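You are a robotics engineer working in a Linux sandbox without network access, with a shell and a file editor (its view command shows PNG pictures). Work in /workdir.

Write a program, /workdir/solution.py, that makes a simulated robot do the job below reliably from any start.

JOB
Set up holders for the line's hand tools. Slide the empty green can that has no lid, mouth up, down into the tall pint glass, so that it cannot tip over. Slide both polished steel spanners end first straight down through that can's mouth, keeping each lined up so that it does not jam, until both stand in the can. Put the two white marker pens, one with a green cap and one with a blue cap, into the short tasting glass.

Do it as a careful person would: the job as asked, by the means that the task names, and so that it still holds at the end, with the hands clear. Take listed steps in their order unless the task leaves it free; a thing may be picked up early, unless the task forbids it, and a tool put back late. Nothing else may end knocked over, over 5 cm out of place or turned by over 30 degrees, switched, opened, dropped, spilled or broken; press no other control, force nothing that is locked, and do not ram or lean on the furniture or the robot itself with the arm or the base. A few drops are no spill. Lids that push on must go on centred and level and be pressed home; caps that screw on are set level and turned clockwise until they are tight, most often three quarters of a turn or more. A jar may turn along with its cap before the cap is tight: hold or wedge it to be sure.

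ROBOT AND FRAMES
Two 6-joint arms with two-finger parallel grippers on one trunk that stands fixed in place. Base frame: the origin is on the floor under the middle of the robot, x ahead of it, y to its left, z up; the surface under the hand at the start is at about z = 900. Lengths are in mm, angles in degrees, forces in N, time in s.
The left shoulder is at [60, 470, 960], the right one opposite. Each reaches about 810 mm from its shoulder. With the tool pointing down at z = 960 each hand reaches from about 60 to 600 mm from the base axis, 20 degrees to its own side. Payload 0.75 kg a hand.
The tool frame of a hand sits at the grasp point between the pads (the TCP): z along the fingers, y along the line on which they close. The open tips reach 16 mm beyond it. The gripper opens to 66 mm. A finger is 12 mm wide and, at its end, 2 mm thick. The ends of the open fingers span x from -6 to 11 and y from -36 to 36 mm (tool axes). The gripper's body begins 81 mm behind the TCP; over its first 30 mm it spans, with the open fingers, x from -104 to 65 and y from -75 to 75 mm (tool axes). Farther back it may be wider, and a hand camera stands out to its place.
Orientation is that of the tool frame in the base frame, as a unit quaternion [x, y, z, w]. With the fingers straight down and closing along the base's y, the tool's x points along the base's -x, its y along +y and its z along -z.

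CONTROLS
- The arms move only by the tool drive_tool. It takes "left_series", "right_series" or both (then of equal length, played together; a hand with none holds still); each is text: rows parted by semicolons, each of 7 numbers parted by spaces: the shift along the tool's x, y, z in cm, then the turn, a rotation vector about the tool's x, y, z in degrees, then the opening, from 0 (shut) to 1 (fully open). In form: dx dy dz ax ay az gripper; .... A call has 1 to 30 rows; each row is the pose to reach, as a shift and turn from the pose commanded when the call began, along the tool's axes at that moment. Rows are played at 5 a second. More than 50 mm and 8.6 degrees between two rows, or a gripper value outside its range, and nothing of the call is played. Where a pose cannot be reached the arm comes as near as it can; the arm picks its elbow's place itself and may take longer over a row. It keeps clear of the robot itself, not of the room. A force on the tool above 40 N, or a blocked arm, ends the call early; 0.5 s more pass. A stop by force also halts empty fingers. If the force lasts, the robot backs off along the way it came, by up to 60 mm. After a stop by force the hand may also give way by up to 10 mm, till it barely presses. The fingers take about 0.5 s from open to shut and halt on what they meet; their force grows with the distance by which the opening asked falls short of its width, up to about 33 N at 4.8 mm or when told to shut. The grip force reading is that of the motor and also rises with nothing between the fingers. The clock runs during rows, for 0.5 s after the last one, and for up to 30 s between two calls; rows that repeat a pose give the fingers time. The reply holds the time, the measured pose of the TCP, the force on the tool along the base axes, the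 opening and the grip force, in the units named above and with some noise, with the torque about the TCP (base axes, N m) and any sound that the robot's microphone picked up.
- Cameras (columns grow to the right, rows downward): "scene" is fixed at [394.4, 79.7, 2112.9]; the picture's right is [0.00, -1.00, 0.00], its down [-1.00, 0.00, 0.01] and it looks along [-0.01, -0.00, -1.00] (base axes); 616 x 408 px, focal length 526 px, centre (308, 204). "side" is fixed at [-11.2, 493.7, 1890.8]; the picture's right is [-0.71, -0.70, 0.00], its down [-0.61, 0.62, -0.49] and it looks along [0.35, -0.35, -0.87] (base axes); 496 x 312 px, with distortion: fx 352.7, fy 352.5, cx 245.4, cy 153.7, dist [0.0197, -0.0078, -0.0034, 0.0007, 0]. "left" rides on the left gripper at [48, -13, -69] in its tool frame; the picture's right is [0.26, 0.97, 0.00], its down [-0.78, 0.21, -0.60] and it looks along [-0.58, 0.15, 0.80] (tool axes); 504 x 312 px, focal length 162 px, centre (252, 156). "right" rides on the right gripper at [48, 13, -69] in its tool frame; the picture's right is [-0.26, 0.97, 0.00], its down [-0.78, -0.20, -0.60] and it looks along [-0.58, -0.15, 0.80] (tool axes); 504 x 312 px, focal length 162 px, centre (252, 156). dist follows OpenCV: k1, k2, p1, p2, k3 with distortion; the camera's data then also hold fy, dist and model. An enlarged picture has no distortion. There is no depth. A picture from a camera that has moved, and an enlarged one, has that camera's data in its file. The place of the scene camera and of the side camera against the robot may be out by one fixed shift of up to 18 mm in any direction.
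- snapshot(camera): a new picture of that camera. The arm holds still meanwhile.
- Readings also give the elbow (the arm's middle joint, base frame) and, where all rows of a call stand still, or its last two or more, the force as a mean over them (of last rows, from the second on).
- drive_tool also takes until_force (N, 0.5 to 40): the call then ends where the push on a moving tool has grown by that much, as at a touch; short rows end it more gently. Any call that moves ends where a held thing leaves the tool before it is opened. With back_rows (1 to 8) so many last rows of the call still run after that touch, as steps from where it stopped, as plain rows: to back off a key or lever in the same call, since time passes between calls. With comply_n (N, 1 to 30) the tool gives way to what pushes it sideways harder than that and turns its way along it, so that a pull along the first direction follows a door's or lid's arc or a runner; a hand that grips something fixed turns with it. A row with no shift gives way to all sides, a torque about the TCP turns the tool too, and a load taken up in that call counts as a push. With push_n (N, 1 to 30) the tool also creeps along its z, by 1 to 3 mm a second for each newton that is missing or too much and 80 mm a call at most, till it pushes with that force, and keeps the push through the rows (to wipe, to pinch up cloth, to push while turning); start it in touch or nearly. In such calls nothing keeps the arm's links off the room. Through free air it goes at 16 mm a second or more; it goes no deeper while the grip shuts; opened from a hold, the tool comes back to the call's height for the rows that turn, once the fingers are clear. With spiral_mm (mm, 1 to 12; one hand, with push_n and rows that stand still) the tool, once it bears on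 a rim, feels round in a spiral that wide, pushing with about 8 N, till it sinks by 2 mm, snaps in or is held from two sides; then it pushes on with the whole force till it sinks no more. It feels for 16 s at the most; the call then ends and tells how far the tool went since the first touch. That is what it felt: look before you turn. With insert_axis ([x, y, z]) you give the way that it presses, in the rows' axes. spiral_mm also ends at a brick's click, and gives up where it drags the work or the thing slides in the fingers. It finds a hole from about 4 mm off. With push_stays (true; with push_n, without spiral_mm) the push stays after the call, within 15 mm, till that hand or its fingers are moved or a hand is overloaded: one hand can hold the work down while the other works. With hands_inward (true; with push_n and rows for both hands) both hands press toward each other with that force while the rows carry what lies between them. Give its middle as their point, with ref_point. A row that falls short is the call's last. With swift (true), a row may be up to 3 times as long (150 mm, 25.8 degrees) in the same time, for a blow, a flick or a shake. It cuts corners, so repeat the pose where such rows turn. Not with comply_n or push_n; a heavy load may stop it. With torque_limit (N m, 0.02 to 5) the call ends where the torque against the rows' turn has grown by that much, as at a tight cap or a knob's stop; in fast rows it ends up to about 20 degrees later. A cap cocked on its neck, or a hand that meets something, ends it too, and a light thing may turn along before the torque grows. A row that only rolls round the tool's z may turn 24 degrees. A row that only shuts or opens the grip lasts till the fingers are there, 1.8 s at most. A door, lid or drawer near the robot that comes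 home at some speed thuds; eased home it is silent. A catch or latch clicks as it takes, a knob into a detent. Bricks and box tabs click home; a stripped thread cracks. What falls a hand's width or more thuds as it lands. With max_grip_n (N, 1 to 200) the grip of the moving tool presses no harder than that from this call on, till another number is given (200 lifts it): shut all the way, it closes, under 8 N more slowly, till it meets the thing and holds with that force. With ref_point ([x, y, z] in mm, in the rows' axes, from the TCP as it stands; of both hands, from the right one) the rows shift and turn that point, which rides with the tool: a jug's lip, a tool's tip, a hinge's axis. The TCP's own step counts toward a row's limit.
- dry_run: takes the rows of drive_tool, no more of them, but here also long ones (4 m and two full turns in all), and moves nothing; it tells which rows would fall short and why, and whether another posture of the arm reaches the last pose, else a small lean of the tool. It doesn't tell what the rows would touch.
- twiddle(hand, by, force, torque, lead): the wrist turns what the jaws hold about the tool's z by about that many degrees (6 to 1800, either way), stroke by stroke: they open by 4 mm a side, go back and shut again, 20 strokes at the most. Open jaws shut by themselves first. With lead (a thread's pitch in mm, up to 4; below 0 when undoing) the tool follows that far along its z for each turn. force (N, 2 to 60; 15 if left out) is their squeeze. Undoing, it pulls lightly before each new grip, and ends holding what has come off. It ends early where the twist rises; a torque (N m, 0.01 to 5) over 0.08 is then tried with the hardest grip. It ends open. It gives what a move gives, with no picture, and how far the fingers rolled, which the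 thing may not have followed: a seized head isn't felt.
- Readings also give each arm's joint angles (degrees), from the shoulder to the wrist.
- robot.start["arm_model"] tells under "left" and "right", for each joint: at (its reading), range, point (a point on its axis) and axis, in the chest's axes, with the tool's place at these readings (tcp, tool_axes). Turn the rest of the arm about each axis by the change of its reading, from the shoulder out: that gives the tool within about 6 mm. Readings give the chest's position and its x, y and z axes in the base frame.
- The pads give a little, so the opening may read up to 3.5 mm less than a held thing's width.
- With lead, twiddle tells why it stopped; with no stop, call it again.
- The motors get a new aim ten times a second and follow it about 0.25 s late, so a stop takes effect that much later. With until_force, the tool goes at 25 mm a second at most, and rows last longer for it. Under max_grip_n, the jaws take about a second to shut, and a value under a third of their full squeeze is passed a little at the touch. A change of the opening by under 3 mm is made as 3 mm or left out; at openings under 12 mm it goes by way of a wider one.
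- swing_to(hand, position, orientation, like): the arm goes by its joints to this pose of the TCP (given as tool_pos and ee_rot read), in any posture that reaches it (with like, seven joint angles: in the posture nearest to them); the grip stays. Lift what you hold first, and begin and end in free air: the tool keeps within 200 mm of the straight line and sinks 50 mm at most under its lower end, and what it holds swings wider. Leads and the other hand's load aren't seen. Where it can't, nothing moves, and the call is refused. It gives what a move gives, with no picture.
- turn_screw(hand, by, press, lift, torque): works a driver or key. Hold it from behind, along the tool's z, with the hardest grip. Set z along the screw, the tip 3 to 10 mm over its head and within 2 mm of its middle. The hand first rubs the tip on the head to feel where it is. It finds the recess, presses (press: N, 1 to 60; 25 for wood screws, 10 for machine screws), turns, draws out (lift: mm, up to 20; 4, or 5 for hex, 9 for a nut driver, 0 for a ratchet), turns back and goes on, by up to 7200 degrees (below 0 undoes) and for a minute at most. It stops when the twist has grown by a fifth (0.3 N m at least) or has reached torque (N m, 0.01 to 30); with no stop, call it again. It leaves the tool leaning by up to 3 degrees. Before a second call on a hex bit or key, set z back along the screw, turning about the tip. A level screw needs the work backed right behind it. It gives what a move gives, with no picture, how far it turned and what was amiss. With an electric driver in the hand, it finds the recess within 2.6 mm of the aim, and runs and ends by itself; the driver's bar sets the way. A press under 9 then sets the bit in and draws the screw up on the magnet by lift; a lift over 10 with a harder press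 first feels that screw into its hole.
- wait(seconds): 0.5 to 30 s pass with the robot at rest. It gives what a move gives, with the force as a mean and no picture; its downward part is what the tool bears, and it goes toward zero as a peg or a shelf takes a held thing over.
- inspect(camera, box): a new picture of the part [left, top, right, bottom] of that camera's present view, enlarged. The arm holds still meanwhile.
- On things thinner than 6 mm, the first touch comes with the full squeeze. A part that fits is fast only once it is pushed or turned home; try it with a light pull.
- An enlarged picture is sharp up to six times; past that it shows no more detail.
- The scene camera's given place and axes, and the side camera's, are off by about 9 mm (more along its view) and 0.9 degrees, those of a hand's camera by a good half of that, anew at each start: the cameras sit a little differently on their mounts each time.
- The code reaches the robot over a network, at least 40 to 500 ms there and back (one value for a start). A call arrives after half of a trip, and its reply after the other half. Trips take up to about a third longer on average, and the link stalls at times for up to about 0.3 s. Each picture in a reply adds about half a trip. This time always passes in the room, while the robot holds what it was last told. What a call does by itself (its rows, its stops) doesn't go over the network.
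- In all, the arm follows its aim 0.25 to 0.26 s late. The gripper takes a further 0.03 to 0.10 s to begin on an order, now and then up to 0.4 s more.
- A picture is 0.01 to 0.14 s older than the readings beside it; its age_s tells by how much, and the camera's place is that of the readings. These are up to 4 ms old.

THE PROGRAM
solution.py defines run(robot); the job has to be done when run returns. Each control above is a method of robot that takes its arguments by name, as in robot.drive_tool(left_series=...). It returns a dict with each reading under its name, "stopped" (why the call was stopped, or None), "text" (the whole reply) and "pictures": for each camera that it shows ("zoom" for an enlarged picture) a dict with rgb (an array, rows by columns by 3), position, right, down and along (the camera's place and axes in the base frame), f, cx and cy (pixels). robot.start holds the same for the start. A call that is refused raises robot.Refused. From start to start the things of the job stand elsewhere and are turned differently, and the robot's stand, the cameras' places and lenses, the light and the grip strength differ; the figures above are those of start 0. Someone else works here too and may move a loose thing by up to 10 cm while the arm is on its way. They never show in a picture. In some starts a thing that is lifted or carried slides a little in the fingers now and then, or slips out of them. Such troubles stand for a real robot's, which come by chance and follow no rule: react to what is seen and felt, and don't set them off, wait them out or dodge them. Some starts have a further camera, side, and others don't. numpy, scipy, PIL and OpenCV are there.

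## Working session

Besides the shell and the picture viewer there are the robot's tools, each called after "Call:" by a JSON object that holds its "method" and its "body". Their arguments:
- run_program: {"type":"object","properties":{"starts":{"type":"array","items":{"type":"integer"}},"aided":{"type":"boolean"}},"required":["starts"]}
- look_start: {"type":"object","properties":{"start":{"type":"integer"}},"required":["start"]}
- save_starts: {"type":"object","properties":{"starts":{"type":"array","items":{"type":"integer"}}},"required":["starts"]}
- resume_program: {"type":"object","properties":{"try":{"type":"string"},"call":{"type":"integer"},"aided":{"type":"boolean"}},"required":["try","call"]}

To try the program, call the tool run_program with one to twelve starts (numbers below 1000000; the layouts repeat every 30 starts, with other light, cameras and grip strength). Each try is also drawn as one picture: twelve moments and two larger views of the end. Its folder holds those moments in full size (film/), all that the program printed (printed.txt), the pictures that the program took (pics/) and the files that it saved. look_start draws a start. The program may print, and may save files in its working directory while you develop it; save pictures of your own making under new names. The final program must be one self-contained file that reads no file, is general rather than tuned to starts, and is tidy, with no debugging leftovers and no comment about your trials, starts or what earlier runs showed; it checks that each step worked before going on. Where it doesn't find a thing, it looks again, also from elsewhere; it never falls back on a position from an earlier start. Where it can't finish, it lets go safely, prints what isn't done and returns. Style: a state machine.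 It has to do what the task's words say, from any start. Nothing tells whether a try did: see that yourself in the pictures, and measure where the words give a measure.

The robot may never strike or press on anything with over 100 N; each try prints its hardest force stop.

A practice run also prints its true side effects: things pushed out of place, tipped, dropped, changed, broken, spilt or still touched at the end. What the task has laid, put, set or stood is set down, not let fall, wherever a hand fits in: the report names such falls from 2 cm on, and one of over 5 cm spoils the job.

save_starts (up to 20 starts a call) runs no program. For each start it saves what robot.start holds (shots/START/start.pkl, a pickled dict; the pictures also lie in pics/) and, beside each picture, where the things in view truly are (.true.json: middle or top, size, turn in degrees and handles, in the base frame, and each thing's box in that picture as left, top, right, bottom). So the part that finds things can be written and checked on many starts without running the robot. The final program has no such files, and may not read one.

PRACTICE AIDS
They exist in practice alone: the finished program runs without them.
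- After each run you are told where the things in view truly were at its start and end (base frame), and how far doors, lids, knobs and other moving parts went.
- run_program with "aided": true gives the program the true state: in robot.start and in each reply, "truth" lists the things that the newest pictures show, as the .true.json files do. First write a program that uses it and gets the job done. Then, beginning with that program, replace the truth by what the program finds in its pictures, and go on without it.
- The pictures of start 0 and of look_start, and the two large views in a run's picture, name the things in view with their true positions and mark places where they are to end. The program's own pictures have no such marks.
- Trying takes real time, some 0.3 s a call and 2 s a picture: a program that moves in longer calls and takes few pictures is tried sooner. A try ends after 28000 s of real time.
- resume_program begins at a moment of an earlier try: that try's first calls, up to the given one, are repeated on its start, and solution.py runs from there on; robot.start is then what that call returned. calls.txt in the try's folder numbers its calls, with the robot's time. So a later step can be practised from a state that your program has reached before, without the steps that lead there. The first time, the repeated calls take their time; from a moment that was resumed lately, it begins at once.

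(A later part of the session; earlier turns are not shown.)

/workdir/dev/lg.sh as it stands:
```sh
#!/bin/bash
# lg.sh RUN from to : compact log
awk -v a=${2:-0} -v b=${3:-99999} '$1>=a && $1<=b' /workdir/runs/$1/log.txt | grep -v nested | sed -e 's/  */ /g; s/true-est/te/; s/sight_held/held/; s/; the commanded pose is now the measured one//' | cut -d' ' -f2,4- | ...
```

Call:
{"method": "run_program", "body": {"starts": [0,1,6,18,19,20,22,23,24,26,27,28], "aided": true}}

```text
start 0: the program ran to its end; ended at 713 s after 392 calls; force stops 0; side effects: none; picture: runs/026_start0/film.png
truly, at the start (base frame, mm): open can middle [479.0, 148.0, 977.0], turned 120.0 degrees; sample glass middle [623.0, 344.0, 975.0], turned -19.0 degrees; spanner middle [457.0, 340.0, 904.0], turned 178.0 degrees; rail spanner middle [274.0, 404.0, 904.0], turned -85.0 degrees; marker pen middle [322.0, -22.0, 909.0], turned 46.0 degrees; tasting glass middle [536.0, -100.0, 946.0], turned -37.0 degrees; marker pen middle [318.0, -191.0, 909.0], turned -79.0 degrees; can tab middle [535.0, -619.0, 1054.0], turned to -0.0 degrees (shut 0.0, open 85.0); pilsner can middle [524.0, -620.0, 978.0], turned -85.0 degrees; green start button middle [600.0, -443.0, 967.0], slid to -0.0 (shut 0.0, open 5.0); red stop button middle [600.0, -517.0, 967.0], slid to -0.0 (shut 0.0, open 5.0); dark ale can middle [612.0, -661.0, 1023.0], turned 28.0 degrees; dark ale can middle [524.0, -740.0, 978.0], turned -50.0 degrees; emergency stop middle [665.0, -524.0, 985.0], slid to 0.0 (shut 0.0, open 7.0); speed dial middle [663.0, -446.0, 971.0], turned to 0.0 degrees (shut -60.0, open 60.0); dark ale can middle [612.0, -728.0, 1023.0], turned -3.0 degrees
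truly, at the end (base frame, mm): open can middle [622.0, 344.0, 1024.0], turned 148.0 degrees; sample glass middle [623.0, 344.0, 975.0], turned -19.0 degrees; spanner middle [608.0, 349.0, 1037.0], turned -114.0 degrees; rail spanner middle [631.0, 340.0, 1037.0], turned 155.0 degrees; marker pen middle [555.0, -114.0, 979.0], turned 138.0 degrees; tasting glass middle [536.0, -100.0, 946.0], turned -37.0 degrees; marker pen middle [527.0, -91.0, 980.0], turned 58.0 degrees; can tab middle [535.0, -619.0, 1054.0], turned to -0.0 degrees (shut 0.0, open 85.0); pilsner can middle [524.0, -620.0, 978.0], turned -85.0 degrees; green start button middle [600.0, -443.0, 967.0], slid to -0.0 (shut 0.0, open 5.0); red stop button middle [600.0, -517.0, 967.0], slid to -0.0 (shut 0.0, open 5.0); dark ale can middle [612.0, -661.0, 1023.0], turned 28.0 degrees; dark ale can middle [524.0, -740.0, 978.0], turned -50.0 degrees; emergency stop middle [665.0, -524.0, 985.0], slid to 0.0 (shut 0.0, open 7.0); speed dial middle [663.0, -446.0, 971.0], turned to 0.0 degrees (shut -60.0, open 60.0); dark ale can middle [612.0, -728.0, 1023.0], turned -3.0 degrees
truly, parts that move: can tab turns from 0 (shut) to 85 (open) degrees: -0 at the start, -0 to -0 on the way, -0 at the end; green start button slides from 0 (shut) to 5 (open) mm: -0 at the start, -0 to -0 on the way, -0 at the end; red stop button slides from 0 (shut) to 5 (open) mm: -0 at the start, -0 to -0 on the way, -0 at the end; emergency stop slides from 0 (shut) to 7 (open) mm: 0 at the start, 0 to 0 on the way, 0 at the end; speed dial turns from -60 (shut) to 60 (open) degrees: 0 at the start, 0 to 0 on the way, 0 at the end
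approach: the spanner is no longer where it was
done
clock 707 real 795

start 1: the program ran to its end; ended at 540 s after 343 calls; force stops 0; side effects: none; picture: runs/026_start1/film.png
truly, at the start (base frame, mm): open can middle [379.0, 41.0, 977.0], turned 103.0 degrees; sample glass middle [568.0, 277.0, 975.0], turned -150.0 degrees; spanner middle [431.0, 221.0, 904.0], turned -59.0 degrees; rail spanner middle [314.0, 332.0, 904.0], turned -90.0 degrees; marker pen middle [484.0, -275.0, 909.0], turned 103.0 degrees; tasting glass middle [606.0, -60.0, 946.0], turned 50.0 degrees; marker pen middle [366.0, -91.0, 909.0], turned -78.0 degrees; can tab middle [535.0, -619.0, 1054.0], turned to -0.0 degrees (shut 0.0, open 85.0); pilsner can middle [524.0, -620.0, 978.0], turned -85.0 degrees; green start button middle [600.0, -443.0, 967.0], slid to -0.0 (shut 0.0, open 5.0); red stop button middle [600.0, -517.0, 967.0], slid to -0.0 (shut 0.0, open 5.0); can tab middle [608.0, -652.0, 1099.0], turned to -0.0 degrees (shut 0.0, open 85.0); dark ale can middle [612.0, -661.0, 1023.0], turned 28.0 degrees; dark ale can middle [524.0, -740.0, 978.0], turned -50.0 degrees; emergency stop middle [665.0, -524.0, 985.0], slid to 0.0 (shut 0.0, open 7.0); speed dial middle [663.0, -446.0, 971.0], turned to 0.0 degrees (shut -60.0, open 60.0)
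truly, at the end (base frame, mm): open can middle [568.0, 275.0, 1024.0], turned 160.0 degrees; sample glass middle [568.0, 277.0, 975.0], turned -150.0 degrees; spanner middle [578.0, 271.0, 1037.0], turned 157.0 degrees; rail spanner middle [565.0, 267.0, 1036.0], turned 135.0 degrees; marker pen middle [595.0, -50.0, 980.0], turned 19.0 degrees; tasting glass middle [606.0, -60.0, 946.0], turned 50.0 degrees; marker pen middle [624.0, -79.0, 979.0], turned -48.0 degrees; can tab middle [535.0, -619.0, 1054.0], turned to -0.0 degrees (shut 0.0, open 85.0); pilsner can middle [524.0, -620.0, 978.0], turned -85.0 degrees; green start button middle [600.0, -443.0, 967.0], slid to -0.0 (shut 0.0, open 5.0); red stop button middle [600.0, -517.0, 967.0], slid to -0.0 (shut 0.0, open 5.0); dark ale can middle [612.0, -661.0, 1023.0], turned 28.0 degrees; dark ale can middle [524.0, -740.0, 978.0], turned -50.0 degrees; emergency stop middle [665.0, -524.0, 985.0], slid to 0.0 (shut 0.0, open 7.0); speed dial middle [663.0, -446.0, 971.0], turned to 0.0 degrees (shut -60.0, open 60.0); dark ale can middle [612.0, -728.0, 1023.0], turned -3.0 degrees
truly, parts that move: can tab turns from 0 (shut) to 85 (open) degrees: -0 at the start, -0 to -0 on the way, -0 at the end; green start button slides from 0 (shut) to 5 (open) mm: -0 at the start, -0 to -0 on the way, -0 at the end; red stop button slides from 0 (shut) to 5 (open) mm: -0 at the start, -0 to -0 on the way, -0 at the end; can tab turns from 0 (shut) to 85 (open) degrees: -0 at the start, -0 to -0 on the way, -0 at the end; emergency stop slides from 0 (shut) to 7 (open) mm: 0 at the start, 0 to 0 on the way, 0 at the end; speed dial turns from -60 (shut) to 60 (open) degrees: 0 at the start, 0 to 0 on the way,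 0 at the end; can tab turns from 0 (shut) to 85 (open) degrees: -0 at the start, -0 to -0 on the way, -0 at the end
done
clock 540 real 643

start 6: the program ran to its end; ended at 653 s after 344 calls; force stops 0; side effects: none; picture: runs/026_start6/film.png
truly, at the start (base frame, mm): open can middle [379.0, -17.0, 977.0], turned 164.0 degrees; sample glass middle [585.0, 281.0, 975.0], turned 145.0 degrees; spanner middle [416.0, 324.0, 904.0], turned 85.0 degrees; rail spanner middle [327.0, 146.0, 904.0], turned -89.0 degrees; marker pen middle [422.0, -225.0, 909.0], turned -108.0 degrees; tasting glass middle [501.0, -90.0, 946.0], turned -172.0 degrees; marker pen middle [305.0, -197.0, 909.0], turned -108.0 degrees; can tab middle [535.0, -619.0, 1054.0], turned to -0.0 degrees (shut 0.0, open 85.0); pilsner can middle [524.0, -620.0, 978.0], turned -85.0 degrees; can tab middle [520.0, -730.0, 1054.0], turned to -0.0 degrees (shut 0.0, open 85.0); green start button middle [600.0, -443.0, 967.0], slid to -0.0 (shut 0.0, open 5.0); red stop button middle [600.0, -517.0, 967.0], slid to -0.0 (shut 0.0, open 5.0); can tab middle [608.0, -652.0, 1099.0], turned to -0.0 degrees (shut 0.0, open 85.0); dark ale can middle [612.0, -661.0, 1023.0], turned 28.0 degrees; dark ale can middle [524.0, -740.0, 978.0], turned -50.0 degrees; emergency stop middle [665.0, -524.0, 985.0], slid to 0.0 (shut 0.0, open 7.0)
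truly, at the end (base frame, mm): open can middle [582.0, 280.0, 1024.0], turned -137.0 degrees; sample glass middle [585.0, 281.0, 975.0], turned 145.0 degrees; spanner middle [590.0, 274.0, 1037.0], turned 151.0 degrees; rail spanner middle [577.0, 274.0, 1036.0], turned 114.0 degrees; marker pen middle [493.0, -86.0, 980.0], turned 14.0 degrees; tasting glass middle [501.0, -90.0, 946.0], turned -171.0 degrees; marker pen middle [518.0, -107.0, 979.0], turned 140.0 degrees; can tab middle [535.0, -619.0, 1054.0], turned to -0.0 degrees (shut 0.0, open 85.0); pilsner can middle [524.0, -620.0, 978.0], turned -85.0 degrees; can tab middle [520.0, -730.0, 1054.0], turned to -0.0 degrees (shut 0.0, open 85.0); green start button middle [600.0, -443.0, 967.0], slid to -0.0 (shut 0.0, open 5.0); red stop button middle [600.0, -517.0, 967.0], slid to -0.0 (shut 0.0, open 5.0); can tab middle [608.0, -652.0, 1099.0], turned to -0.0 degrees (shut 0.0, open 85.0); dark ale can middle [612.0, -661.0, 1023.0], turned 28.0 degrees; dark ale can middle [524.0, -740.0, 978.0], turned -50.0 degrees; emergency stop middle [665.0, -524.0, 985.0], slid to 0.0 (shut 0.0, open 7.0)
truly, parts that move: can tab turns from 0 (shut) to 85 (open) degrees: -0 at the start, -0 to -0 on the way, -0 at the end; can tab turns from 0 (shut) to 85 (open) degrees: -0 at the start, -0 to -0 on the way, -0 at the end; green start button slides from 0 (shut) to 5 (open) mm: -0 at the start, -0 to -0 on the way, -0 at the end; red stop button slides from 0 (shut) to 5 (open) mm: -0 at the start, -0 to -0 on the way, -0 at the end; can tab turns from 0 (shut) to 85 (open) degrees: -0 at the start, -0 to -0 on the way, -0 at the end; emergency stop slides from 0 (shut) to 7 (open) mm: 0 at the start,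 0 to 0 on the way, 0 at the end; speed dial turns from -60 (shut) to 60 (open) degrees: 0 at the start, 0 to 0 on the way, 0 at the end; can tab turns from 0 (shut) to 85 (open) degrees: -0 at the start, -0 to -0 on the way, -0 at the end
done
clock 650 real 756

start 18: the program ran to its end; ended at 713 s after 461 calls; force stops 0; side effects: none; picture: runs/026_start18/film.png
truly, at the start (base frame, mm): open can middle [419.0, 22.0, 977.0], turned 116.0 degrees; sample glass middle [651.0, 218.0, 975.0], turned 143.0 degrees; spanner middle [471.0, 340.0, 904.0], turned 14.0 degrees; rail spanner middle [293.0, 220.0, 904.0], turned 60.0 degrees; marker pen middle [491.0, -172.0, 909.0], turned -114.0 degrees; tasting glass middle [637.0, -44.0, 946.0], turned -97.0 degrees; marker pen middle [365.0, -214.0, 909.0], turned 151.0 degrees; can tab middle [535.0, -619.0, 1054.0], turned to -0.0 degrees (shut 0.0, open 85.0); pilsner can middle [524.0, -620.0, 978.0], turned -85.0 degrees; can tab middle [520.0, -730.0, 1054.0], turned to -0.0 degrees (shut 0.0, open 85.0); green start button middle [600.0, -443.0, 967.0], slid to -0.0 (shut 0.0, open 5.0); red stop button middle [600.0, -517.0, 967.0], slid to -0.0 (shut 0.0, open 5.0); can tab middle [608.0, -652.0, 1099.0], turned to -0.0 degrees (shut 0.0, open 85.0); dark ale can middle [612.0, -661.0, 1023.0], turned 28.0 degrees; dark ale can middle [524.0, -740.0, 978.0], turned -50.0 degrees; can tab middle [601.0, -728.0, 1099.0], turned to -0.0 degrees (shut 0.0, open 85.0)
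truly, at the end (base frame, mm): open can middle [649.0, 220.0, 1024.0], turned 154.0 degrees; sample glass middle [651.0, 218.0, 975.0], turned 143.0 degrees; spanner middle [661.0, 219.0, 1037.0], turned 175.0 degrees; rail spanner middle [641.0, 217.0, 1036.0], turned 98.0 degrees; marker pen middle [647.0, -68.0, 979.0], turned -66.0 degrees; tasting glass middle [637.0, -44.0, 946.0], turned -97.0 degrees; marker pen middle [626.0, -40.0, 980.0], turned -119.0 degrees; can tab middle [535.0, -619.0, 1054.0], turned to -0.0 degrees (shut 0.0, open 85.0); pilsner can middle [524.0, -620.0, 978.0], turned -85.0 degrees; can tab middle [520.0, -730.0, 1054.0], turned to -0.0 degrees (shut 0.0, open 85.0); green start button middle [600.0, -443.0, 967.0], slid to -0.0 (shut 0.0, open 5.0); red stop button middle [600.0, -517.0, 967.0], slid to -0.0 (shut 0.0, open 5.0); can tab middle [608.0, -652.0, 1099.0], turned to -0.0 degrees (shut 0.0, open 85.0); dark ale can middle [612.0, -661.0, 1023.0], turned 28.0 degrees; dark ale can middle [524.0, -740.0, 978.0], turned -50.0 degrees; can tab middle [601.0, -728.0, 1099.0], turned to -0.0 degrees (shut 0.0, open 85.0)
truly, parts that move: can tab turns from 0 (shut) to 85 (open) degrees: -0 at the start, -0 to -0 on the way, -0 at the end; can tab turns from 0 (shut) to 85 (open) degrees: -0 at the start, -0 to -0 on the way, -0 at the end; green start button slides from 0 (shut) to 5 (open) mm: -0 at the start, -0 to -0 on the way, -0 at the end; red stop button slides from 0 (shut) to 5 (open) mm: -0 at the start, -0 to -0 on the way, -0 at the end; can tab turns from 0 (shut) to 85 (open) degrees: -0 at the start, -0 to -0 on the way, -0 at the end; can tab turns from 0 (shut) to 85 (open) degrees: -0 at the start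, -0 to -0 on the way, -0 at the end; speed dial turns from -60 (shut) to 60 (open) degrees: 0 at the start, 0 to 0 on the way, 0 at the end; can tab turns from 0 (shut) to 85 (open) degrees: -0 at the start, -0 to -0 on the way, -0 at the end
done
clock 711 real 799

start 19: the program ran to its end; ended at 702 s after 475 calls; force stops 0; side effects: none; picture: runs/026_start19/film.png
truly, at the start (base frame, mm): open can middle [546.0, -25.0, 977.0], turned 85.0 degrees; sample glass middle [651.0, 274.0, 975.0], turned -144.0 degrees; spanner middle [527.0, 135.0, 904.0], turned -71.0 degrees; rail spanner middle [379.0, 159.0, 904.0], turned -19.0 degrees; marker pen middle [522.0, -232.0, 909.0], turned -146.0 degrees; tasting glass middle [657.0, -219.0, 946.0], turned 79.0 degrees; marker pen middle [448.0, -53.0, 909.0], turned -101.0 degrees; can tab middle [585.0, -669.0, 1054.0], turned to -0.0 degrees (shut 0.0, open 85.0); pilsner can middle [574.0, -670.0, 978.0], turned -85.0 degrees; green start button middle [650.0, -493.0, 967.0], slid to -0.0 (shut 0.0, open 5.0); red stop button middle [650.0, -567.0, 967.0], slid to -0.0 (shut 0.0, open 5.0); batch card middle [650.0, -360.0, 901.0], turned 0.0 degrees
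truly, at the end (base frame, mm): open can middle [650.0, 271.0, 1024.0], turned 109.0 degrees; sample glass middle [651.0, 274.0, 975.0], turned -144.0 degrees; spanner middle [644.0, 259.0, 1036.0], turned 134.0 degrees; rail spanner middle [656.0, 263.0, 1036.0], turned 131.0 degrees; marker pen middle [652.0, -209.0, 980.0], turned -20.0 degrees; tasting glass middle [657.0, -219.0, 946.0], turned 79.0 degrees; marker pen middle [672.0, -239.0, 979.0], turned -49.0 degrees; can tab middle [585.0, -669.0, 1054.0], turned to -0.0 degrees (shut 0.0, open 85.0); pilsner can middle [574.0, -670.0, 978.0], turned -85.0 degrees; green start button middle [650.0, -493.0, 967.0], slid to -0.0 (shut 0.0, open 5.0); red stop button middle [650.0, -567.0, 967.0], slid to -0.0 (shut 0.0, open 5.0)
truly, parts that move: can tab turns from 0 (shut) to 85 (open) degrees: -0 at the start, -0 to -0 on the way, -0 at the end; green start button slides from 0 (shut) to 5 (open) mm: -0 at the start, -0 to -0 on the way, -0 at the end; red stop button slides from 0 (shut) to 5 (open) mm: -0 at the start, -0 to -0 on the way, -0 at the end; speed dial turns from -60 (shut) to 60 (open) degrees: 0 at the start, 0 to 0 on the way, 0 at the end; emergency stop slides from 0 (shut) to 7 (open) mm: 0 at the start, 0 to 0 on the way, 0 at the end
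approach: the pen is no longer where it was
done
clock 700 real 809

start 20: the program ran to its end; ended at 683 s after 417 calls; force stops 0; side effects: none; picture: runs/026_start20/film.png
truly, at the start (base frame, mm): open can middle [408.0, -5.0, 977.0], turned -160.0 degrees; sample glass middle [610.0, 220.0, 975.0], turned -29.0 degrees; spanner middle [507.0, 362.0, 904.0], turned -171.0 degrees; rail spanner middle [382.0, 360.0, 904.0], turned 91.0 degrees; marker pen middle [545.0, -63.0, 909.0], turned -17.0 degrees; tasting glass middle [679.0, -95.0, 946.0], turned 19.0 degrees; marker pen middle [366.0, -156.0, 909.0], turned -157.0 degrees; can tab middle [585.0, -619.0, 1054.0], turned to -0.0 degrees (shut 0.0, open 85.0); pilsner can middle [574.0, -620.0, 978.0], turned -85.0 degrees; green start button middle [650.0, -443.0, 967.0], slid to -0.0 (shut 0.0, open 5.0); red stop button middle [650.0, -517.0, 967.0], slid to -0.0 (shut 0.0, open 5.0); dark ale can middle [574.0, -740.0, 978.0], turned -50.0 degrees; dark ale can middle [662.0, -661.0, 1023.0], turned 28.0 degrees
truly, at the end (base frame, mm): open can middle [609.0, 222.0, 1024.0], turned -127.0 degrees; sample glass middle [610.0, 220.0, 975.0], turned -29.0 degrees; spanner middle [596.0, 234.0, 1037.0], turned -153.0 degrees; rail spanner middle [618.0, 216.0, 1037.0], turned 148.0 degrees; marker pen middle [672.0, -85.0, 980.0], turned 14.0 degrees; tasting glass middle [679.0, -95.0, 946.0], turned 20.0 degrees; marker pen middle [687.0, -117.0, 980.0], turned 107.0 degrees; can tab middle [585.0, -619.0, 1054.0], turned to -0.0 degrees (shut 0.0, open 85.0); pilsner can middle [574.0, -620.0, 978.0], turned -85.0 degrees; green start button middle [650.0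, -443.0, 967.0], slid to -0.0 (shut 0.0, open 5.0); red stop button middle [650.0, -517.0, 967.0], slid to -0.0 (shut 0.0, open 5.0); dark ale can middle [574.0, -740.0, 978.0], turned -50.0 degrees; dark ale can middle [662.0, -661.0, 1023.0], turned 28.0 degrees
truly, parts that move: can tab turns from 0 (shut) to 85 (open) degrees: -0 at the start, -0 to -0 on the way, -0 at the end; green start button slides from 0 (shut) to 5 (open) mm: -0 at the start, -0 to -0 on the way, -0 at the end; red stop button slides from 0 (shut) to 5 (open) mm: -0 at the start, -0 to -0 on the way, -0 at the end; speed dial turns from -60 (shut) to 60 (open) degrees: 0 at the start, 0 to 0 on the way, 0 at the end; emergency stop slides from 0 (shut) to 7 (open) mm: 0 at the start, 0 to 0 on the way, 0 at the end
done
clock 682 real 758

start 22: the program ran to its end; ended at 829 s after 415 calls; force stops 0; side effects: none; picture: runs/026_start22/film.png
truly, at the start (base frame, mm): open can middle [395.0, 37.0, 977.0], turned -65.0 degrees; sample glass middle [536.0, 204.0, 975.0], turned -145.0 degrees; spanner middle [410.0, 227.0, 904.0], turned 70.0 degrees; rail spanner middle [276.0, 213.0, 904.0], turned -106.0 degrees; marker pen middle [358.0, -248.0, 909.0], turned -73.0 degrees; tasting glass middle [573.0, -16.0, 946.0], turned 39.0 degrees; marker pen middle [267.0, -84.0, 909.0], turned -86.0 degrees; can tab middle [535.0, -619.0, 1054.0], turned to -0.0 degrees (shut 0.0, open 85.0); pilsner can middle [524.0, -620.0, 978.0], turned -85.0 degrees; green start button middle [600.0, -443.0, 967.0], slid to -0.0 (shut 0.0, open 5.0); red stop button middle [600.0, -517.0, 967.0], slid to -0.0 (shut 0.0, open 5.0); can tab middle [608.0, -652.0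, 1099.0], turned to -0.0 degrees (shut 0.0, open 85.0); dark ale can middle [612.0, -661.0, 1023.0], turned 28.0 degrees; dark ale can middle [524.0, -740.0, 978.0], turned -50.0 degrees; emergency stop middle [665.0, -524.0, 985.0], slid to 0.0 (shut 0.0, open 7.0); speed dial middle [663.0, -446.0, 971.0], turned to 0.0 degrees (shut -60.0, open 60.0)
truly, at the end (base frame, mm): open can middle [536.0, 205.0, 1024.0], turned -41.0 degrees; sample glass middle [536.0, 204.0, 975.0], turned -145.0 degrees; spanner middle [542.0, 198.0, 1037.0], turned 150.0 degrees; rail spanner middle [535.0, 207.0, 1037.0], turned 155.0 degrees; marker pen middle [564.0, -9.0, 980.0], turned 73.0 degrees; tasting glass middle [573.0, -16.0, 946.0], turned 39.0 degrees; marker pen middle [592.0, -30.0, 980.0], turned 140.0 degrees; can tab middle [535.0, -619.0, 1054.0], turned to -0.0 degrees (shut 0.0, open 85.0); pilsner can middle [524.0, -620.0, 978.0], turned -85.0 degrees; green start button middle [600.0, -443.0, 967.0], slid to -0.0 (shut 0.0, open 5.0); red stop button middle [600.0, -517.0, 967.0], slid to -0.0 (shut 0.0, open 5.0); can tab middle [608.0, -652.0, 1099.0], turned to -0.0 degrees (shut 0.0, open 85.0); dark ale can middle [612.0, -661.0, 1023.0], turned 28.0 degrees; dark ale can middle [524.0, -740.0, 978.0], turned -50.0 degrees; emergency stop middle [665.0, -524.0, 985.0], slid to 0.0 (shut 0.0, open 7.0); speed dial middle [663.0, -446.0, 971.0], turned to 0.0 degrees (shut -60.0, open 60.0)
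truly, parts that move: can tab turns from 0 (shut) to 85 (open) degrees: -0 at the start, -0 to -0 on the way, -0 at the end; green start button slides from 0 (shut) to 5 (open) mm: -0 at the start, -0 to -0 on the way, -0 at the end; red stop button slides from 0 (shut) to 5 (open) mm: -0 at the start, -0 to -0 on the way, -0 at the end; can tab turns from 0 (shut) to 85 (open) degrees: -0 at the start, -0 to -0 on the way, -0 at the end; emergency stop slides from 0 (shut) to 7 (open) mm: 0 at the start, 0 to 0 on the way, 0 at the end; speed dial turns from -60 (shut) to 60 (open) degrees: 0 at the start, 0 to 0 on the way, 0 at the end; can tab turns from 0 (shut) to 85 (open) degrees: -0 at the start, -0 to -0 on the way, -0 at the end; can tab turns from 0 (shut) to 85 (open) degrees: -0 at the start, -0 to -0 on the way, -0 at the end
approach: the pen is no longer where it was
done
clock 824 real 885

start 23: the program ran to its end; ended at 414 s after 230 calls; force stops 0; side effects: empty tipped; picture: runs/026_start23/film.png
truly, at the start (base frame, mm): open can middle [479.0, -15.0, 977.0], turned -43.0 degrees; sample glass middle [611.0, 223.0, 975.0], turned 120.0 degrees; spanner middle [393.0, 283.0, 904.0], turned -77.0 degrees; rail spanner middle [280.0, 314.0, 904.0], turned -72.0 degrees; marker pen middle [390.0, -129.0, 909.0], turned -99.0 degrees; tasting glass middle [533.0, -144.0, 946.0], turned 170.0 degrees; marker pen middle [310.0, 30.0, 909.0], turned 1.0 degrees; can tab middle [535.0, -569.0, 1054.0], turned to -0.0 degrees (shut 0.0, open 85.0); pilsner can middle [524.0, -570.0, 978.0], turned -85.0 degrees; can tab middle [608.0, -602.0, 1099.0], turned to -0.0 degrees (shut 0.0, open 85.0); red stop button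 middle [600.0, -467.0, 967.0], slid to -0.0 (shut 0.0, open 5.0); green start button middle [600.0, -393.0, 967.0], slid to -0.0 (shut 0.0, open 5.0); dark ale can middle [524.0, -690.0, 978.0], turned -50.0 degrees; dark ale can middle [612.0, -611.0, 1023.0], turned 28.0 degrees; can tab middle [601.0, -678.0, 1099.0], turned to -0.0 degrees (shut 0.0, open 85.0); dark ale can middle [612.0, -678.0, 1023.0], turned -3.0 degrees
truly, at the end (base frame, mm): open can middle [632.0, -16.0, 933.0], turned -156.0 degrees; sample glass middle [611.0, 223.0, 975.0], turned 120.0 degrees; spanner middle [393.0, 283.0, 904.0], turned -77.0 degrees; rail spanner middle [280.0, 314.0, 904.0], turned -72.0 degrees; marker pen middle [552.0, -161.0, 979.0], turned -37.0 degrees; tasting glass middle [533.0, -144.0, 946.0], turned 170.0 degrees; marker pen middle [522.0, -134.0, 980.0], turned -9.0 degrees; can tab middle [535.0, -569.0, 1054.0], turned to -0.0 degrees (shut 0.0, open 85.0); pilsner can middle [524.0, -570.0, 978.0], turned -85.0 degrees; can tab middle [608.0, -602.0, 1099.0], turned to -0.0 degrees (shut 0.0, open 85.0); red stop button middle [600.0, -467.0, 967.0], slid to -0.0 (shut 0.0, open 5.0); green start button middle [600.0, -393.0, 967.0], slid to -0.0 (shut 0.0, open 5.0); dark ale can middle [524.0, -690.0, 978.0], turned -50.0 degrees; dark ale can middle [612.0, -611.0, 1023.0], turned 28.0 degrees; dark ale can middle [612.0, -678.0, 1023.0], turned -3.0 degrees; emergency stop middle [665.0, -474.0, 985.0], slid to 0.0 (shut 0.0, open 7.0)
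truly, parts that move: can tab turns from 0 (shut) to 85 (open) degrees: -0 at the start, -0 to -0 on the way, -0 at the end; can tab turns from 0 (shut) to 85 (open) degrees: -0 at the start, -0 to -0 on the way, -0 at the end; red stop button slides from 0 (shut) to 5 (open) mm: -0 at the start, -0 to -0 on the way, -0 at the end; green start button slides from 0 (shut) to 5 (open) mm: -0 at the start, -0 to -0 on the way, -0 at the end; can tab turns from 0 (shut) to 85 (open) degrees: -0 at the start, -0 to -0 on the way, -0 at the end; speed dial turns from -60 (shut) to 60 (open) degrees: 0 at the start, 0 to 0 on the way, 0 at the end; emergency stop slides from 0 (shut) to 7 (open) mm: 0 at the start, 0 to 0 on the way, 0 at the end; can tab turns from 0 (shut) to 85 (open) degrees: -0 at the start, -0 to -0 on the way, -0 at the end
carry: the left arm was stopped: stopped in row 10 (left hand): the held thing left the tool; the commanded pose is now the measured one
not done: 1 can(s) not in the pint glass; 2 spanner(s) not in the can
clock 412 real 514

start 24: the program ran to its end; ended at 718 s after 432 calls; force stops 0; side effects: none; picture: runs/026_start24/film.png
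truly, at the start (base frame, mm): open can middle [416.0, 126.0, 977.0], turned 156.0 degrees; sample glass middle [543.0, 306.0, 975.0], turned -17.0 degrees; spanner middle [426.0, 304.0, 904.0], turned 97.0 degrees; rail spanner middle [305.0, 260.0, 904.0], turned 106.0 degrees; marker pen middle [500.0, -136.0, 909.0], turned 152.0 degrees; tasting glass middle [545.0, 4.0, 946.0], turned -164.0 degrees; marker pen middle [327.0, 10.0, 909.0], turned 154.0 degrees; can tab middle [535.0, -569.0, 1054.0], turned to -0.0 degrees (shut 0.0, open 85.0); pilsner can middle [524.0, -570.0, 978.0], turned -85.0 degrees; can tab middle [608.0, -602.0, 1099.0], turned to -0.0 degrees (shut 0.0, open 85.0); red stop button middle [600.0, -467.0, 967.0], slid to -0.0 (shut 0.0, open 5.0); green start button middle [600.0, -393.0, 967.0], slid to -0.0 (shut 0.0, open 5.0); dark ale can middle [524.0, -690.0, 978.0], turned -50.0 degrees; dark ale can middle [612.0, -611.0, 1023.0], turned 28.0 degrees; dark ale can middle [612.0, -678.0, 1023.0], turned -3.0 degrees; emergency stop middle [665.0, -474.0, 985.0], slid to 0.0 (shut 0.0, open 7.0)
truly, at the end (base frame, mm): open can middle [542.0, 305.0, 1024.0], turned -175.0 degrees; sample glass middle [543.0, 306.0, 975.0], turned -17.0 degrees; spanner middle [529.0, 313.0, 1037.0], turned 39.0 degrees; rail spanner middle [550.0, 299.0, 1037.0], turned 149.0 degrees; marker pen middle [536.0, -8.0, 980.0], turned 13.0 degrees; tasting glass middle [545.0, 4.0, 946.0], turned -164.0 degrees; marker pen middle [563.0, 20.0, 979.0], turned -144.0 degrees; can tab middle [535.0, -569.0, 1054.0], turned to -0.0 degrees (shut 0.0, open 85.0); pilsner can middle [524.0, -570.0, 978.0], turned -85.0 degrees; red stop button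 middle [600.0, -467.0, 967.0], slid to -0.0 (shut 0.0, open 5.0); green start button middle [600.0, -393.0, 967.0], slid to -0.0 (shut 0.0, open 5.0); dark ale can middle [524.0, -690.0, 978.0], turned -50.0 degrees; dark ale can middle [612.0, -611.0, 1023.0], turned 28.0 degrees; dark ale can middle [612.0, -678.0, 1023.0], turned -3.0 degrees; emergency stop middle [665.0, -474.0, 985.0], slid to 0.0 (shut 0.0, open 7.0); speed dial middle [663.0, -396.0, 971.0], turned to 0.0 degrees (shut -60.0, open 60.0)
truly, parts that move: can tab turns from 0 (shut) to 85 (open) degrees: -0 at the start, -0 to -0 on the way, -0 at the end; can tab turns from 0 (shut) to 85 (open) degrees: -0 at the start, -0 to -0 on the way, -0 at the end; red stop button slides from 0 (shut) to 5 (open) mm: -0 at the start, -0 to -0 on the way, -0 at the end; green start button slides from 0 (shut) to 5 (open) mm: -0 at the start, -0 to -0 on the way, -0 at the end; emergency stop slides from 0 (shut) to 7 (open) mm: 0 at the start, 0 to 0 on the way, 0 at the end; speed dial turns from -60 (shut) to 60 (open) degrees: 0 at the start, 0 to 0 on the way, 0 at the end; can tab turns from 0 (shut) to 85 (open) degrees: -0 at the start, -0 to -0 on the way, -0 at the end
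approach: the pen is no longer where it was
done
clock 715 real 795

start 26: the program ran to its end; ended at 713 s after 456 calls; force stops 0; side effects: none; picture: runs/026_start26/film.png
truly, at the start (base frame, mm): open can middle [437.0, -6.0, 977.0], turned 77.0 degrees; sample glass middle [620.0, 158.0, 975.0], turned 14.0 degrees; spanner middle [419.0, 145.0, 904.0], turned 95.0 degrees; rail spanner middle [333.0, 286.0, 904.0], turned -102.0 degrees; marker pen middle [461.0, -259.0, 909.0], turned -17.0 degrees; tasting glass middle [600.0, -123.0, 946.0], turned -122.0 degrees; marker pen middle [465.0, -133.0, 909.0], turned -141.0 degrees; can tab middle [585.0, -669.0, 1054.0], turned to -0.0 degrees (shut 0.0, open 85.0); pilsner can middle [574.0, -670.0, 978.0], turned -85.0 degrees; green start button middle [650.0, -493.0, 967.0], slid to -0.0 (shut 0.0, open 5.0); red stop button middle [650.0, -567.0, 967.0], slid to -0.0 (shut 0.0, open 5.0); batch card middle [650.0, -360.0, 901.0], turned 0.0 degrees
truly, at the end (base frame, mm): open can middle [620.0, 158.0, 1024.0], turned 126.0 degrees; sample glass middle [620.0, 158.0, 975.0], turned 14.0 degrees; spanner middle [621.0, 160.0, 1037.0], turned 154.0 degrees; rail spanner middle [629.0, 153.0, 1037.0], turned 143.0 degrees; marker pen middle [617.0, -140.0, 980.0], turned 133.0 degrees; tasting glass middle [600.0, -123.0, 946.0], turned -122.0 degrees; marker pen middle [590.0, -113.0, 979.0], turned 26.0 degrees; can tab middle [585.0, -669.0, 1054.0], turned to -0.0 degrees (shut 0.0, open 85.0); pilsner can middle [574.0, -670.0, 978.0], turned -85.0 degrees; green start button middle [650.0, -493.0, 967.0], slid to -0.0 (shut 0.0, open 5.0); red stop button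 middle [650.0, -567.0, 967.0], slid to -0.0 (shut 0.0, open 5.0)
truly, parts that move: can tab turns from 0 (shut) to 85 (open) degrees: -0 at the start, -0 to -0 on the way, -0 at the end; green start button slides from 0 (shut) to 5 (open) mm: -0 at the start, -0 to -0 on the way, -0 at the end; red stop button slides from 0 (shut) to 5 (open) mm: -0 at the start, -0 to -0 on the way, -0 at the end; speed dial turns from -60 (shut) to 60 (open) degrees: 0 at the start, 0 to 0 on the way, 0 at the end; emergency stop slides from 0 (shut) to 7 (open) mm: 0 at the start, 0 to 0 on the way, 0 at the end
approach: the spanner is no longer where it was
done
clock 711 real 804

start 27: the program ran to its end; ended at 666 s after 388 calls; force stops 0; side effects: none; picture: runs/026_start27/film.png
truly, at the start (base frame, mm): open can middle [485.0, -21.0, 977.0], turned 145.0 degrees; sample glass middle [580.0, 272.0, 975.0], turned 107.0 degrees; spanner middle [447.0, 157.0, 904.0], turned 69.0 degrees; rail spanner middle [299.0, 194.0, 904.0], turned 42.0 degrees; marker pen middle [438.0, -180.0, 909.0], turned 122.0 degrees; tasting glass middle [606.0, -245.0, 946.0], turned -62.0 degrees; marker pen middle [279.0, -84.0, 909.0], turned 91.0 degrees; can tab middle [535.0, -669.0, 1054.0], turned to -0.0 degrees (shut 0.0, open 85.0); pilsner can middle [524.0, -670.0, 978.0], turned -85.0 degrees; green start button middle [600.0, -493.0, 967.0], slid to -0.0 (shut 0.0, open 5.0); red stop button middle [600.0, -567.0, 967.0], slid to -0.0 (shut 0.0, open 5.0); speed dial middle [663.0, -496.0, 971.0], turned to 0.0 degrees (shut -60.0, open 60.0); batch card middle [600.0, -360.0, 901.0], turned 0.0 degrees; emergency stop middle [665.0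, -574.0, 985.0], slid to 0.0 (shut 0.0, open 7.0); dark ale can middle [612.0, -711.0, 1023.0], turned 28.0 degrees; dark ale can middle [524.0, -790.0, 978.0], turned -50.0 degrees
truly, at the end (base frame, mm): open can middle [580.0, 272.0, 1024.0], turned -159.0 degrees; sample glass middle [580.0, 272.0, 975.0], turned 107.0 degrees; spanner middle [575.0, 267.0, 1036.0], turned 120.0 degrees; rail spanner middle [588.0, 266.0, 1037.0], turned 155.0 degrees; marker pen middle [593.0, -239.0, 980.0], turned 26.0 degrees; tasting glass middle [606.0, -245.0, 946.0], turned -62.0 degrees; marker pen middle [618.0, -264.0, 979.0], turned 120.0 degrees; can tab middle [535.0, -669.0, 1054.0], turned to -0.0 degrees (shut 0.0, open 85.0); pilsner can middle [524.0, -670.0, 978.0], turned -85.0 degrees; green start button middle [600.0, -493.0, 967.0], slid to -0.0 (shut 0.0, open 5.0); red stop button middle [600.0, -567.0, 967.0], slid to -0.0 (shut 0.0, open 5.0); speed dial middle [663.0, -496.0, 971.0], turned to 0.0 degrees (shut -60.0, open 60.0); batch card middle [600.0, -360.0, 901.0], turned 0.0 degrees; emergency stop middle [665.0, -574.0, 985.0], slid to 0.0 (shut 0.0, open 7.0); dark ale can middle [612.0, -711.0, 1023.0], turned 28.0 degrees; dark ale can middle [524.0, -790.0, 978.0], turned -50.0 degrees
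truly, parts that move: can tab turns from 0 (shut) to 85 (open) degrees: -0 at the start, -0 to -0 on the way, -0 at the end; green start button slides from 0 (shut) to 5 (open) mm: -0 at the start, -0 to -0 on the way, -0 at the end; red stop button slides from 0 (shut) to 5 (open) mm: -0 at the start, -0 to -0 on the way, -0 at the end; speed dial turns from -60 (shut) to 60 (open) degrees: 0 at the start, 0 to 0 on the way, 0 at the end; emergency stop slides from 0 (shut) to 7 (open) mm: 0 at the start, 0 to 0 on the way, 0 at the end
done
clock 665 real 721

start 28: the program ran to its end; ended at 1043 s after 665 calls; force stops 0; side effects: none; picture: runs/026_start28/film.png
truly, at the start (base frame, mm): open can middle [467.0, -35.0, 977.0], turned -157.0 degrees; sample glass middle [571.0, 1.0, 975.0], turned 179.0 degrees; spanner middle [488.0, 177.0, 904.0], turned 164.0 degrees; rail spanner middle [329.0, 52.0, 904.0], turned 37.0 degrees; marker pen middle [440.0, -366.0, 909.0], turned 28.0 degrees; tasting glass middle [638.0, -114.0, 946.0], turned -133.0 degrees; marker pen middle [297.0, -341.0, 909.0], turned -24.0 degrees; can tab middle [535.0, -719.0, 1054.0], turned to -0.0 degrees (shut 0.0, open 85.0); green start button middle [600.0, -543.0, 967.0], slid to -0.0 (shut 0.0, open 5.0); pilsner can middle [524.0, -720.0, 978.0], turned -85.0 degrees; red stop button middle [600.0, -617.0, 967.0], slid to -0.0 (shut 0.0, open 5.0); batch card middle [600.0, -410.0, 901.0], turned 0.0 degrees; speed dial middle [663.0, -546.0, 971.0], turned to 0.0 degrees (shut -60.0, open 60.0); emergency stop middle [665.0, -624.0, 985.0], slid to 0.0 (shut 0.0, open 7.0); can tab middle [520.0, -830.0, 1054.0], turned to -0.0 degrees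 (shut 0.0, open 85.0); dark ale can middle [612.0, -761.0, 1023.0], turned 28.0 degrees
truly, at the end (base frame, mm): open can middle [571.0, 0.0, 1024.0], turned -148.0 degrees; sample glass middle [571.0, 1.0, 975.0], turned 179.0 degrees; spanner middle [569.0, -4.0, 1036.0], turned 130.0 degrees; rail spanner middle [580.0, 7.0, 1037.0], turned -130.0 degrees; marker pen middle [653.0, -135.0, 979.0], turned -53.0 degrees; tasting glass middle [638.0, -114.0, 946.0], turned -133.0 degrees; marker pen middle [626.0, -105.0, 980.0], turned 35.0 degrees; can tab middle [535.0, -719.0, 1054.0], turned to -0.0 degrees (shut 0.0, open 85.0); green start button middle [600.0, -543.0, 967.0], slid to -0.0 (shut 0.0, open 5.0); pilsner can middle [524.0, -720.0, 978.0], turned -85.0 degrees; red stop button middle [600.0, -617.0, 967.0], slid to -0.0 (shut 0.0, open 5.0); batch card middle [600.0, -410.0, 901.0], turned 0.0 degrees; speed dial middle [663.0, -546.0, 971.0], turned to 0.0 degrees (shut -60.0, open 60.0); emergency stop middle [665.0, -624.0, 985.0], slid to 0.0 (shut 0.0, open 7.0); can tab middle [520.0, -830.0, 1054.0], turned to -0.0 degrees (shut 0.0, open 85.0); dark ale can middle [612.0, -761.0, 1023.0], turned 28.0 degrees
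truly, parts that move: can tab turns from 0 (shut) to 85 (open) degrees: -0 at the start, -0 to -0 on the way, -0 at the end; green start button slides from 0 (shut) to 5 (open) mm: -0 at the start, -0 to -0 on the way, -0 at the end; red stop button slides from 0 (shut) to 5 (open) mm: -0 at the start, -0 to -0 on the way, -0 at the end; speed dial turns from -60 (shut) to 60 (open) degrees: 0 at the start, 0 to 0 on the way, 0 at the end; emergency stop slides from 0 (shut) to 7 (open) mm: 0 at the start, 0 to 0 on the way, 0 at the end; can tab turns from 0 (shut) to 85 (open) degrees: -0 at the start, -0 to -0 on the way, -0 at the end; can tab turns from 0 (shut) to 85 (open) degrees: -0 at the start, -0 to -0 on the way, -0 at the end
spanner: it is not seen in its holder
approach: the spanner is no longer where it was
approach: the spanner is no longer where it was
approach: the spanner is no longer where it was
grasp: the fingers shut to 0 mm, which is no good grip on the spanner
approach: the spanner is no longer where it was
approach: the spanner is no longer where it was
grasp: the right arm was stopped: stopped in row 5 (right hand): the held thing left the tool; the commanded pose is now the measured one
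grasp: the right arm was stopped: stopped in row 6 (right hand): the held thing left the tool; the commanded pose is now the measured one
not done: 1 spanner(s) not in the can
clock 1040 real 1089
```

```bash
cd /workdir && python3 dev/rep.py '026_*' | cut -c1-200 | head -120
```

```text
026_start0 gauge [-1.4  3.1  0.1] aligns 14 picks 6 | ['done', 'clock 707 real 795']
     88 152.5 sight [21] NONE spanner
     89 152.5 sight [22] NONE spanner
     89 152.5 PRINT approach: the spanner is no longer where it was
     154 274.1 INSERT lags [-4, -6, -4, -6, -8, -7, -6, -5, -6, -7, -7, -7, -8, -9, -9, -7, -7, -3] op 17.9 miss [-0.3 -0. -3. ]
026_start1 gauge [2.5 6.  0. ] aligns 13 picks 5 | ['done', 'clock 540 real 643']
026_start18 gauge [1.4 0.  0.2] aligns 18 picks 5 | ['done', 'clock 711 real 799']
     166 272.8 sight_held [24, 25, 26, 27] spa m[0.73, 0.64, 0.2, 0.55] d[12.6 -1.7 -0.6] a10 true-est [ 1.4 -0. 1.2] tilt 102
     174 281.6 sight_held [28, 29, 30, 31] spa m[0.69, 0.57, 0.26, 0.53] d[12.2 -1.8 -0.8] a10 true-est [ 1. -0.7 0.5] tilt 97
     184 293.6 sight_held [32, 33, 34, 35] spa m[0.67, 0.55, 0.16, 0.5] d[12.2 -1.9 -1.1] a10 true-est [1.5 0.1 0.7] tilt 96
026_start19 gauge [-0.6 -2.7  0.4] aligns 15 picks 6 | ['done', 'clock 700 real 809']
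     387 577.4 sight [78] NONE pen
     388 577.4 sight [79] NONE pen
     388 577.4 PRINT approach: the pen is no longer where it was
026_start20 gauge [-3.2  1.9  0. ] aligns 16 picks 5 | ['done', 'clock 682 real 758']
026_start22 gauge [5.2 3.1 0.6] aligns 13 picks 6 | ['done', 'clock 824 real 885']
     272 549.6 sight [51] NONE pen
     273 549.6 sight [52] NONE pen
     273 549.6 PRINT approach: the pen is no longer where it was
026_start23 gauge [2.9 0.7 0.4] aligns 5 picks 3 | ['not done: 1 can(s) not in the pint glass; 2 spanner(s) not in the can', 'clock 412 real 514']
     86 162.0 STOP drive_tool stopped in row 10 (left hand): the held thing left the tool; the commanded pose is now the measured one
     86 162.0 SOUND heard: thud
     86 162.0 PRINT carry: the left arm was stopped: stopped in row 10 (left hand): the held thing left the tool; the commanded pose is now the measured one
     230 411.6 PRINT not done: 1 can(s) not in the pint glass; 2 spanner(s) not in the can
026_start24 gauge [ 1.7 -6.6  0.4] aligns 13 picks 6 | ['done', 'clock 715 real 795']
     286 476.2 sight [55] NONE pen
     287 476.2 sight [56] NONE pen
     287 476.2 PRINT approach: the pen is no longer where it was
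026_start26 gauge [-3.1  2.5  0.5] aligns 15 picks 6 | ['done', 'clock 711 real 804']
     223 354.7 sight [40] NONE spanner
     224 354.7 sight [41] NONE spanner
     224 354.7 PRINT approach: the spanner is no longer where it was
026_start27 gauge [-2.6 -6.5  0. ] aligns 11 picks 5 | ['done', 'clock 665 real 721']
     246 423.5 INSERT lags [-4, -1, -1, -3, -2, -3, -5, -3, -3, -2, -4, -3, -7, -6, -6, -6, -3] op 18.0 miss [ 0.2 1. -3.4]
026_start28 gauge [ 0.6 -0.1  0.4] aligns 17 picks 13 | ['not done: 1 spanner(s) not in the can', 'clock 1040 real 1089']
     307 507.8 PRINT spanner: it is not seen in its holder
     328 533.0 SEARCH 
     331 539.4 sight [67] spa m[0.32] d[4.3 3.9 0. ] a2 true-est [ 70.3 -463.8 132.5] tilt 82
     339 551.1 sight [68] NONE spanner
     340 551.1 sight [69] NONE spanner
     340 551.1 PRINT approach: the spanner is no longer where it was
     357 575.3 sight [71] spa m[0.28] d[-1.5 0.2 0. ] a0 true-est [ 71.7 -464.1 132.5] tilt 82
     365 586.9 sight [72] NONE spanner
     366 586.9 sight [73] NONE spanner
     366 586.9 PRINT approach: the spanner is no longer where it was
     383 610.4 sight [75] spa m[0.25] d[2.3 0.4 0. ] a1 true-est [ 69.4 -464.5 132.5] tilt 82
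     388 617.8 sight [76] NONE spanner
     389 617.8 sight [77] NONE spanner
     389 617.8 PRINT approach: the spanner is no longer where it was
     406 641.4 sight [79] spa m[0.28] d[ 2.3 -0.5 0. ] a1 true-est [ 67.1 -464. 132.5] tilt 82
     411 648.4 sight [80] spa m[0.25] d[ 9. -0.5 0. ] a0 true-est [ 58.2 -463.5 132.5] tilt 82
     416 657.7 PRINT grasp: the fingers shut to 0 mm, which is no good grip on the spanner
     435 685.5 sight [82] spa m[0.25] d[6.2 0.7 0. ] a0 true-est [ 52. -464.1 132.5] tilt 82
     443 697.2 sight [83] NONE spanner
     444 697.2 sight [84] NONE spanner
     444 697.2 PRINT approach: the spanner is no longer where it was
     461 722.1 sight [86] spa m[0.25] d[ 1.6 -0.2 0. ] a0 true-est [ 50.4 -464. 132.5] tilt 82
     469 733.7 sight [87] NONE spanner
     470 733.7 sight [88] NONE spanner
     470 733.7 PRINT approach: the spanner is no longer where it was
     497 773.2 STOP drive_tool stopped in row 5 (right hand): the held thing left the tool; the commanded pose is now the measured one
     497 773.2 PRINT grasp: the right arm was stopped: stopped in row 5 (right hand): the held thing left the tool; the commanded pose is now the measured one
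     523 812.3 STOP drive_tool stopped in row 6 (right hand): the held thing left the tool; the commanded pose is now the measured one
     523 812.3 PRINT grasp: the right arm was stopped: stopped in row 6 (right hand): the held thing left the tool; the commanded pose is now the measured one
     665 1039.5 PRINT not done: 1 spanner(s) not in the can
026_start6 gauge [5.6 1.2 0. ] aligns 14 picks 5 | ['done', 'clock 650 real 756']
     99 189.9 sight_held [24, 25, 26, 27] spa m[0.71, 0.51, 0.53, 0.44] d[-5.7 8.8 -3. ] a7 true-est [4.5 0.8 1. ] tilt 84
     107 200.9 sight_held [28, 29, 30, 31] spa m[0.72, 0.5, 0.5, 0.41] d[-5.9 8.3 -2.5] a8 true-est [ 5.6 1.4 -0.4] tilt 91
     113 208.7 sight_held [32, 33, 34, 35] spa m[0.7, 0.5, 0.46, 0.43] d[-5.2 8.3 -4.6] a7 true-est [4.8 1.5 1.4] tilt 91
```

```bash
cd /workdir && dev/lg.sh 026_start23 0 90 | cut -c1-220 | head -50; grep -n "glints_in" runs/026_*/log.txt | awk '{print $1, $NF}' | sed 's/runs.026_//; s/.log.txt:[0-9]*://' | tr '\n' ';'
```

```text
58 CALIBRATE 
64 sight [0] NONE pint glass
64 search 0 [('can', 0.57), ('pin', 0.71), ('tas', 0.74), ('pen', 0.55), ('pen', 0.45), ('spa', 0.6), ('spa', 0.49)] missing []
64 SURVEY 
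64 CHOOSE can left top 1 pitch 82 cost 0.7
67 sight [1] can m[0.55] d[0.1 0.2 0. ] a0 te [2. 0.2 0. ] tilt 0
75 sight [2] can m[0.51] d[ 0.1 -0.1 0. ] a0 te [1.9 0.3 0. ] tilt 0
78 APPROACH miss [-0.5 0.2 -0.9] op 66.0 F [-8.0, 7.8, -0.8]
80 GRASP miss [-0.1 0.7 -0.3] op 58.1 F [3.4, -1.9, -3.5]
85 sight [3, 4] pin m[0.55, 0.7] d[ 0.4 0.7 -1.7] a0 te [1. 0.7 1.7] tilt 0
86 STOP drive_tool stopped in row 10 (left hand): the held thing left the tool
86 SOUND heard: thud
86 PRINT carry: the left arm was stopped: stopped in row 10 (left hand): the held thing left the tool
86 CARRY yaw -36 lane [0. 0. 0.] drop 0 cost 1.3 wrist 19 look 88
start0 102;start0 763;start1 274;start1 542;start18 362;start18 707;start19 316;start19 532;start20 404;start20 723;start22 224;start22 452;start24 92;start24 431;start26 261;start26 502;start27 374;start27 776;start28 360;start28 416;start6 124;start6 418;
```

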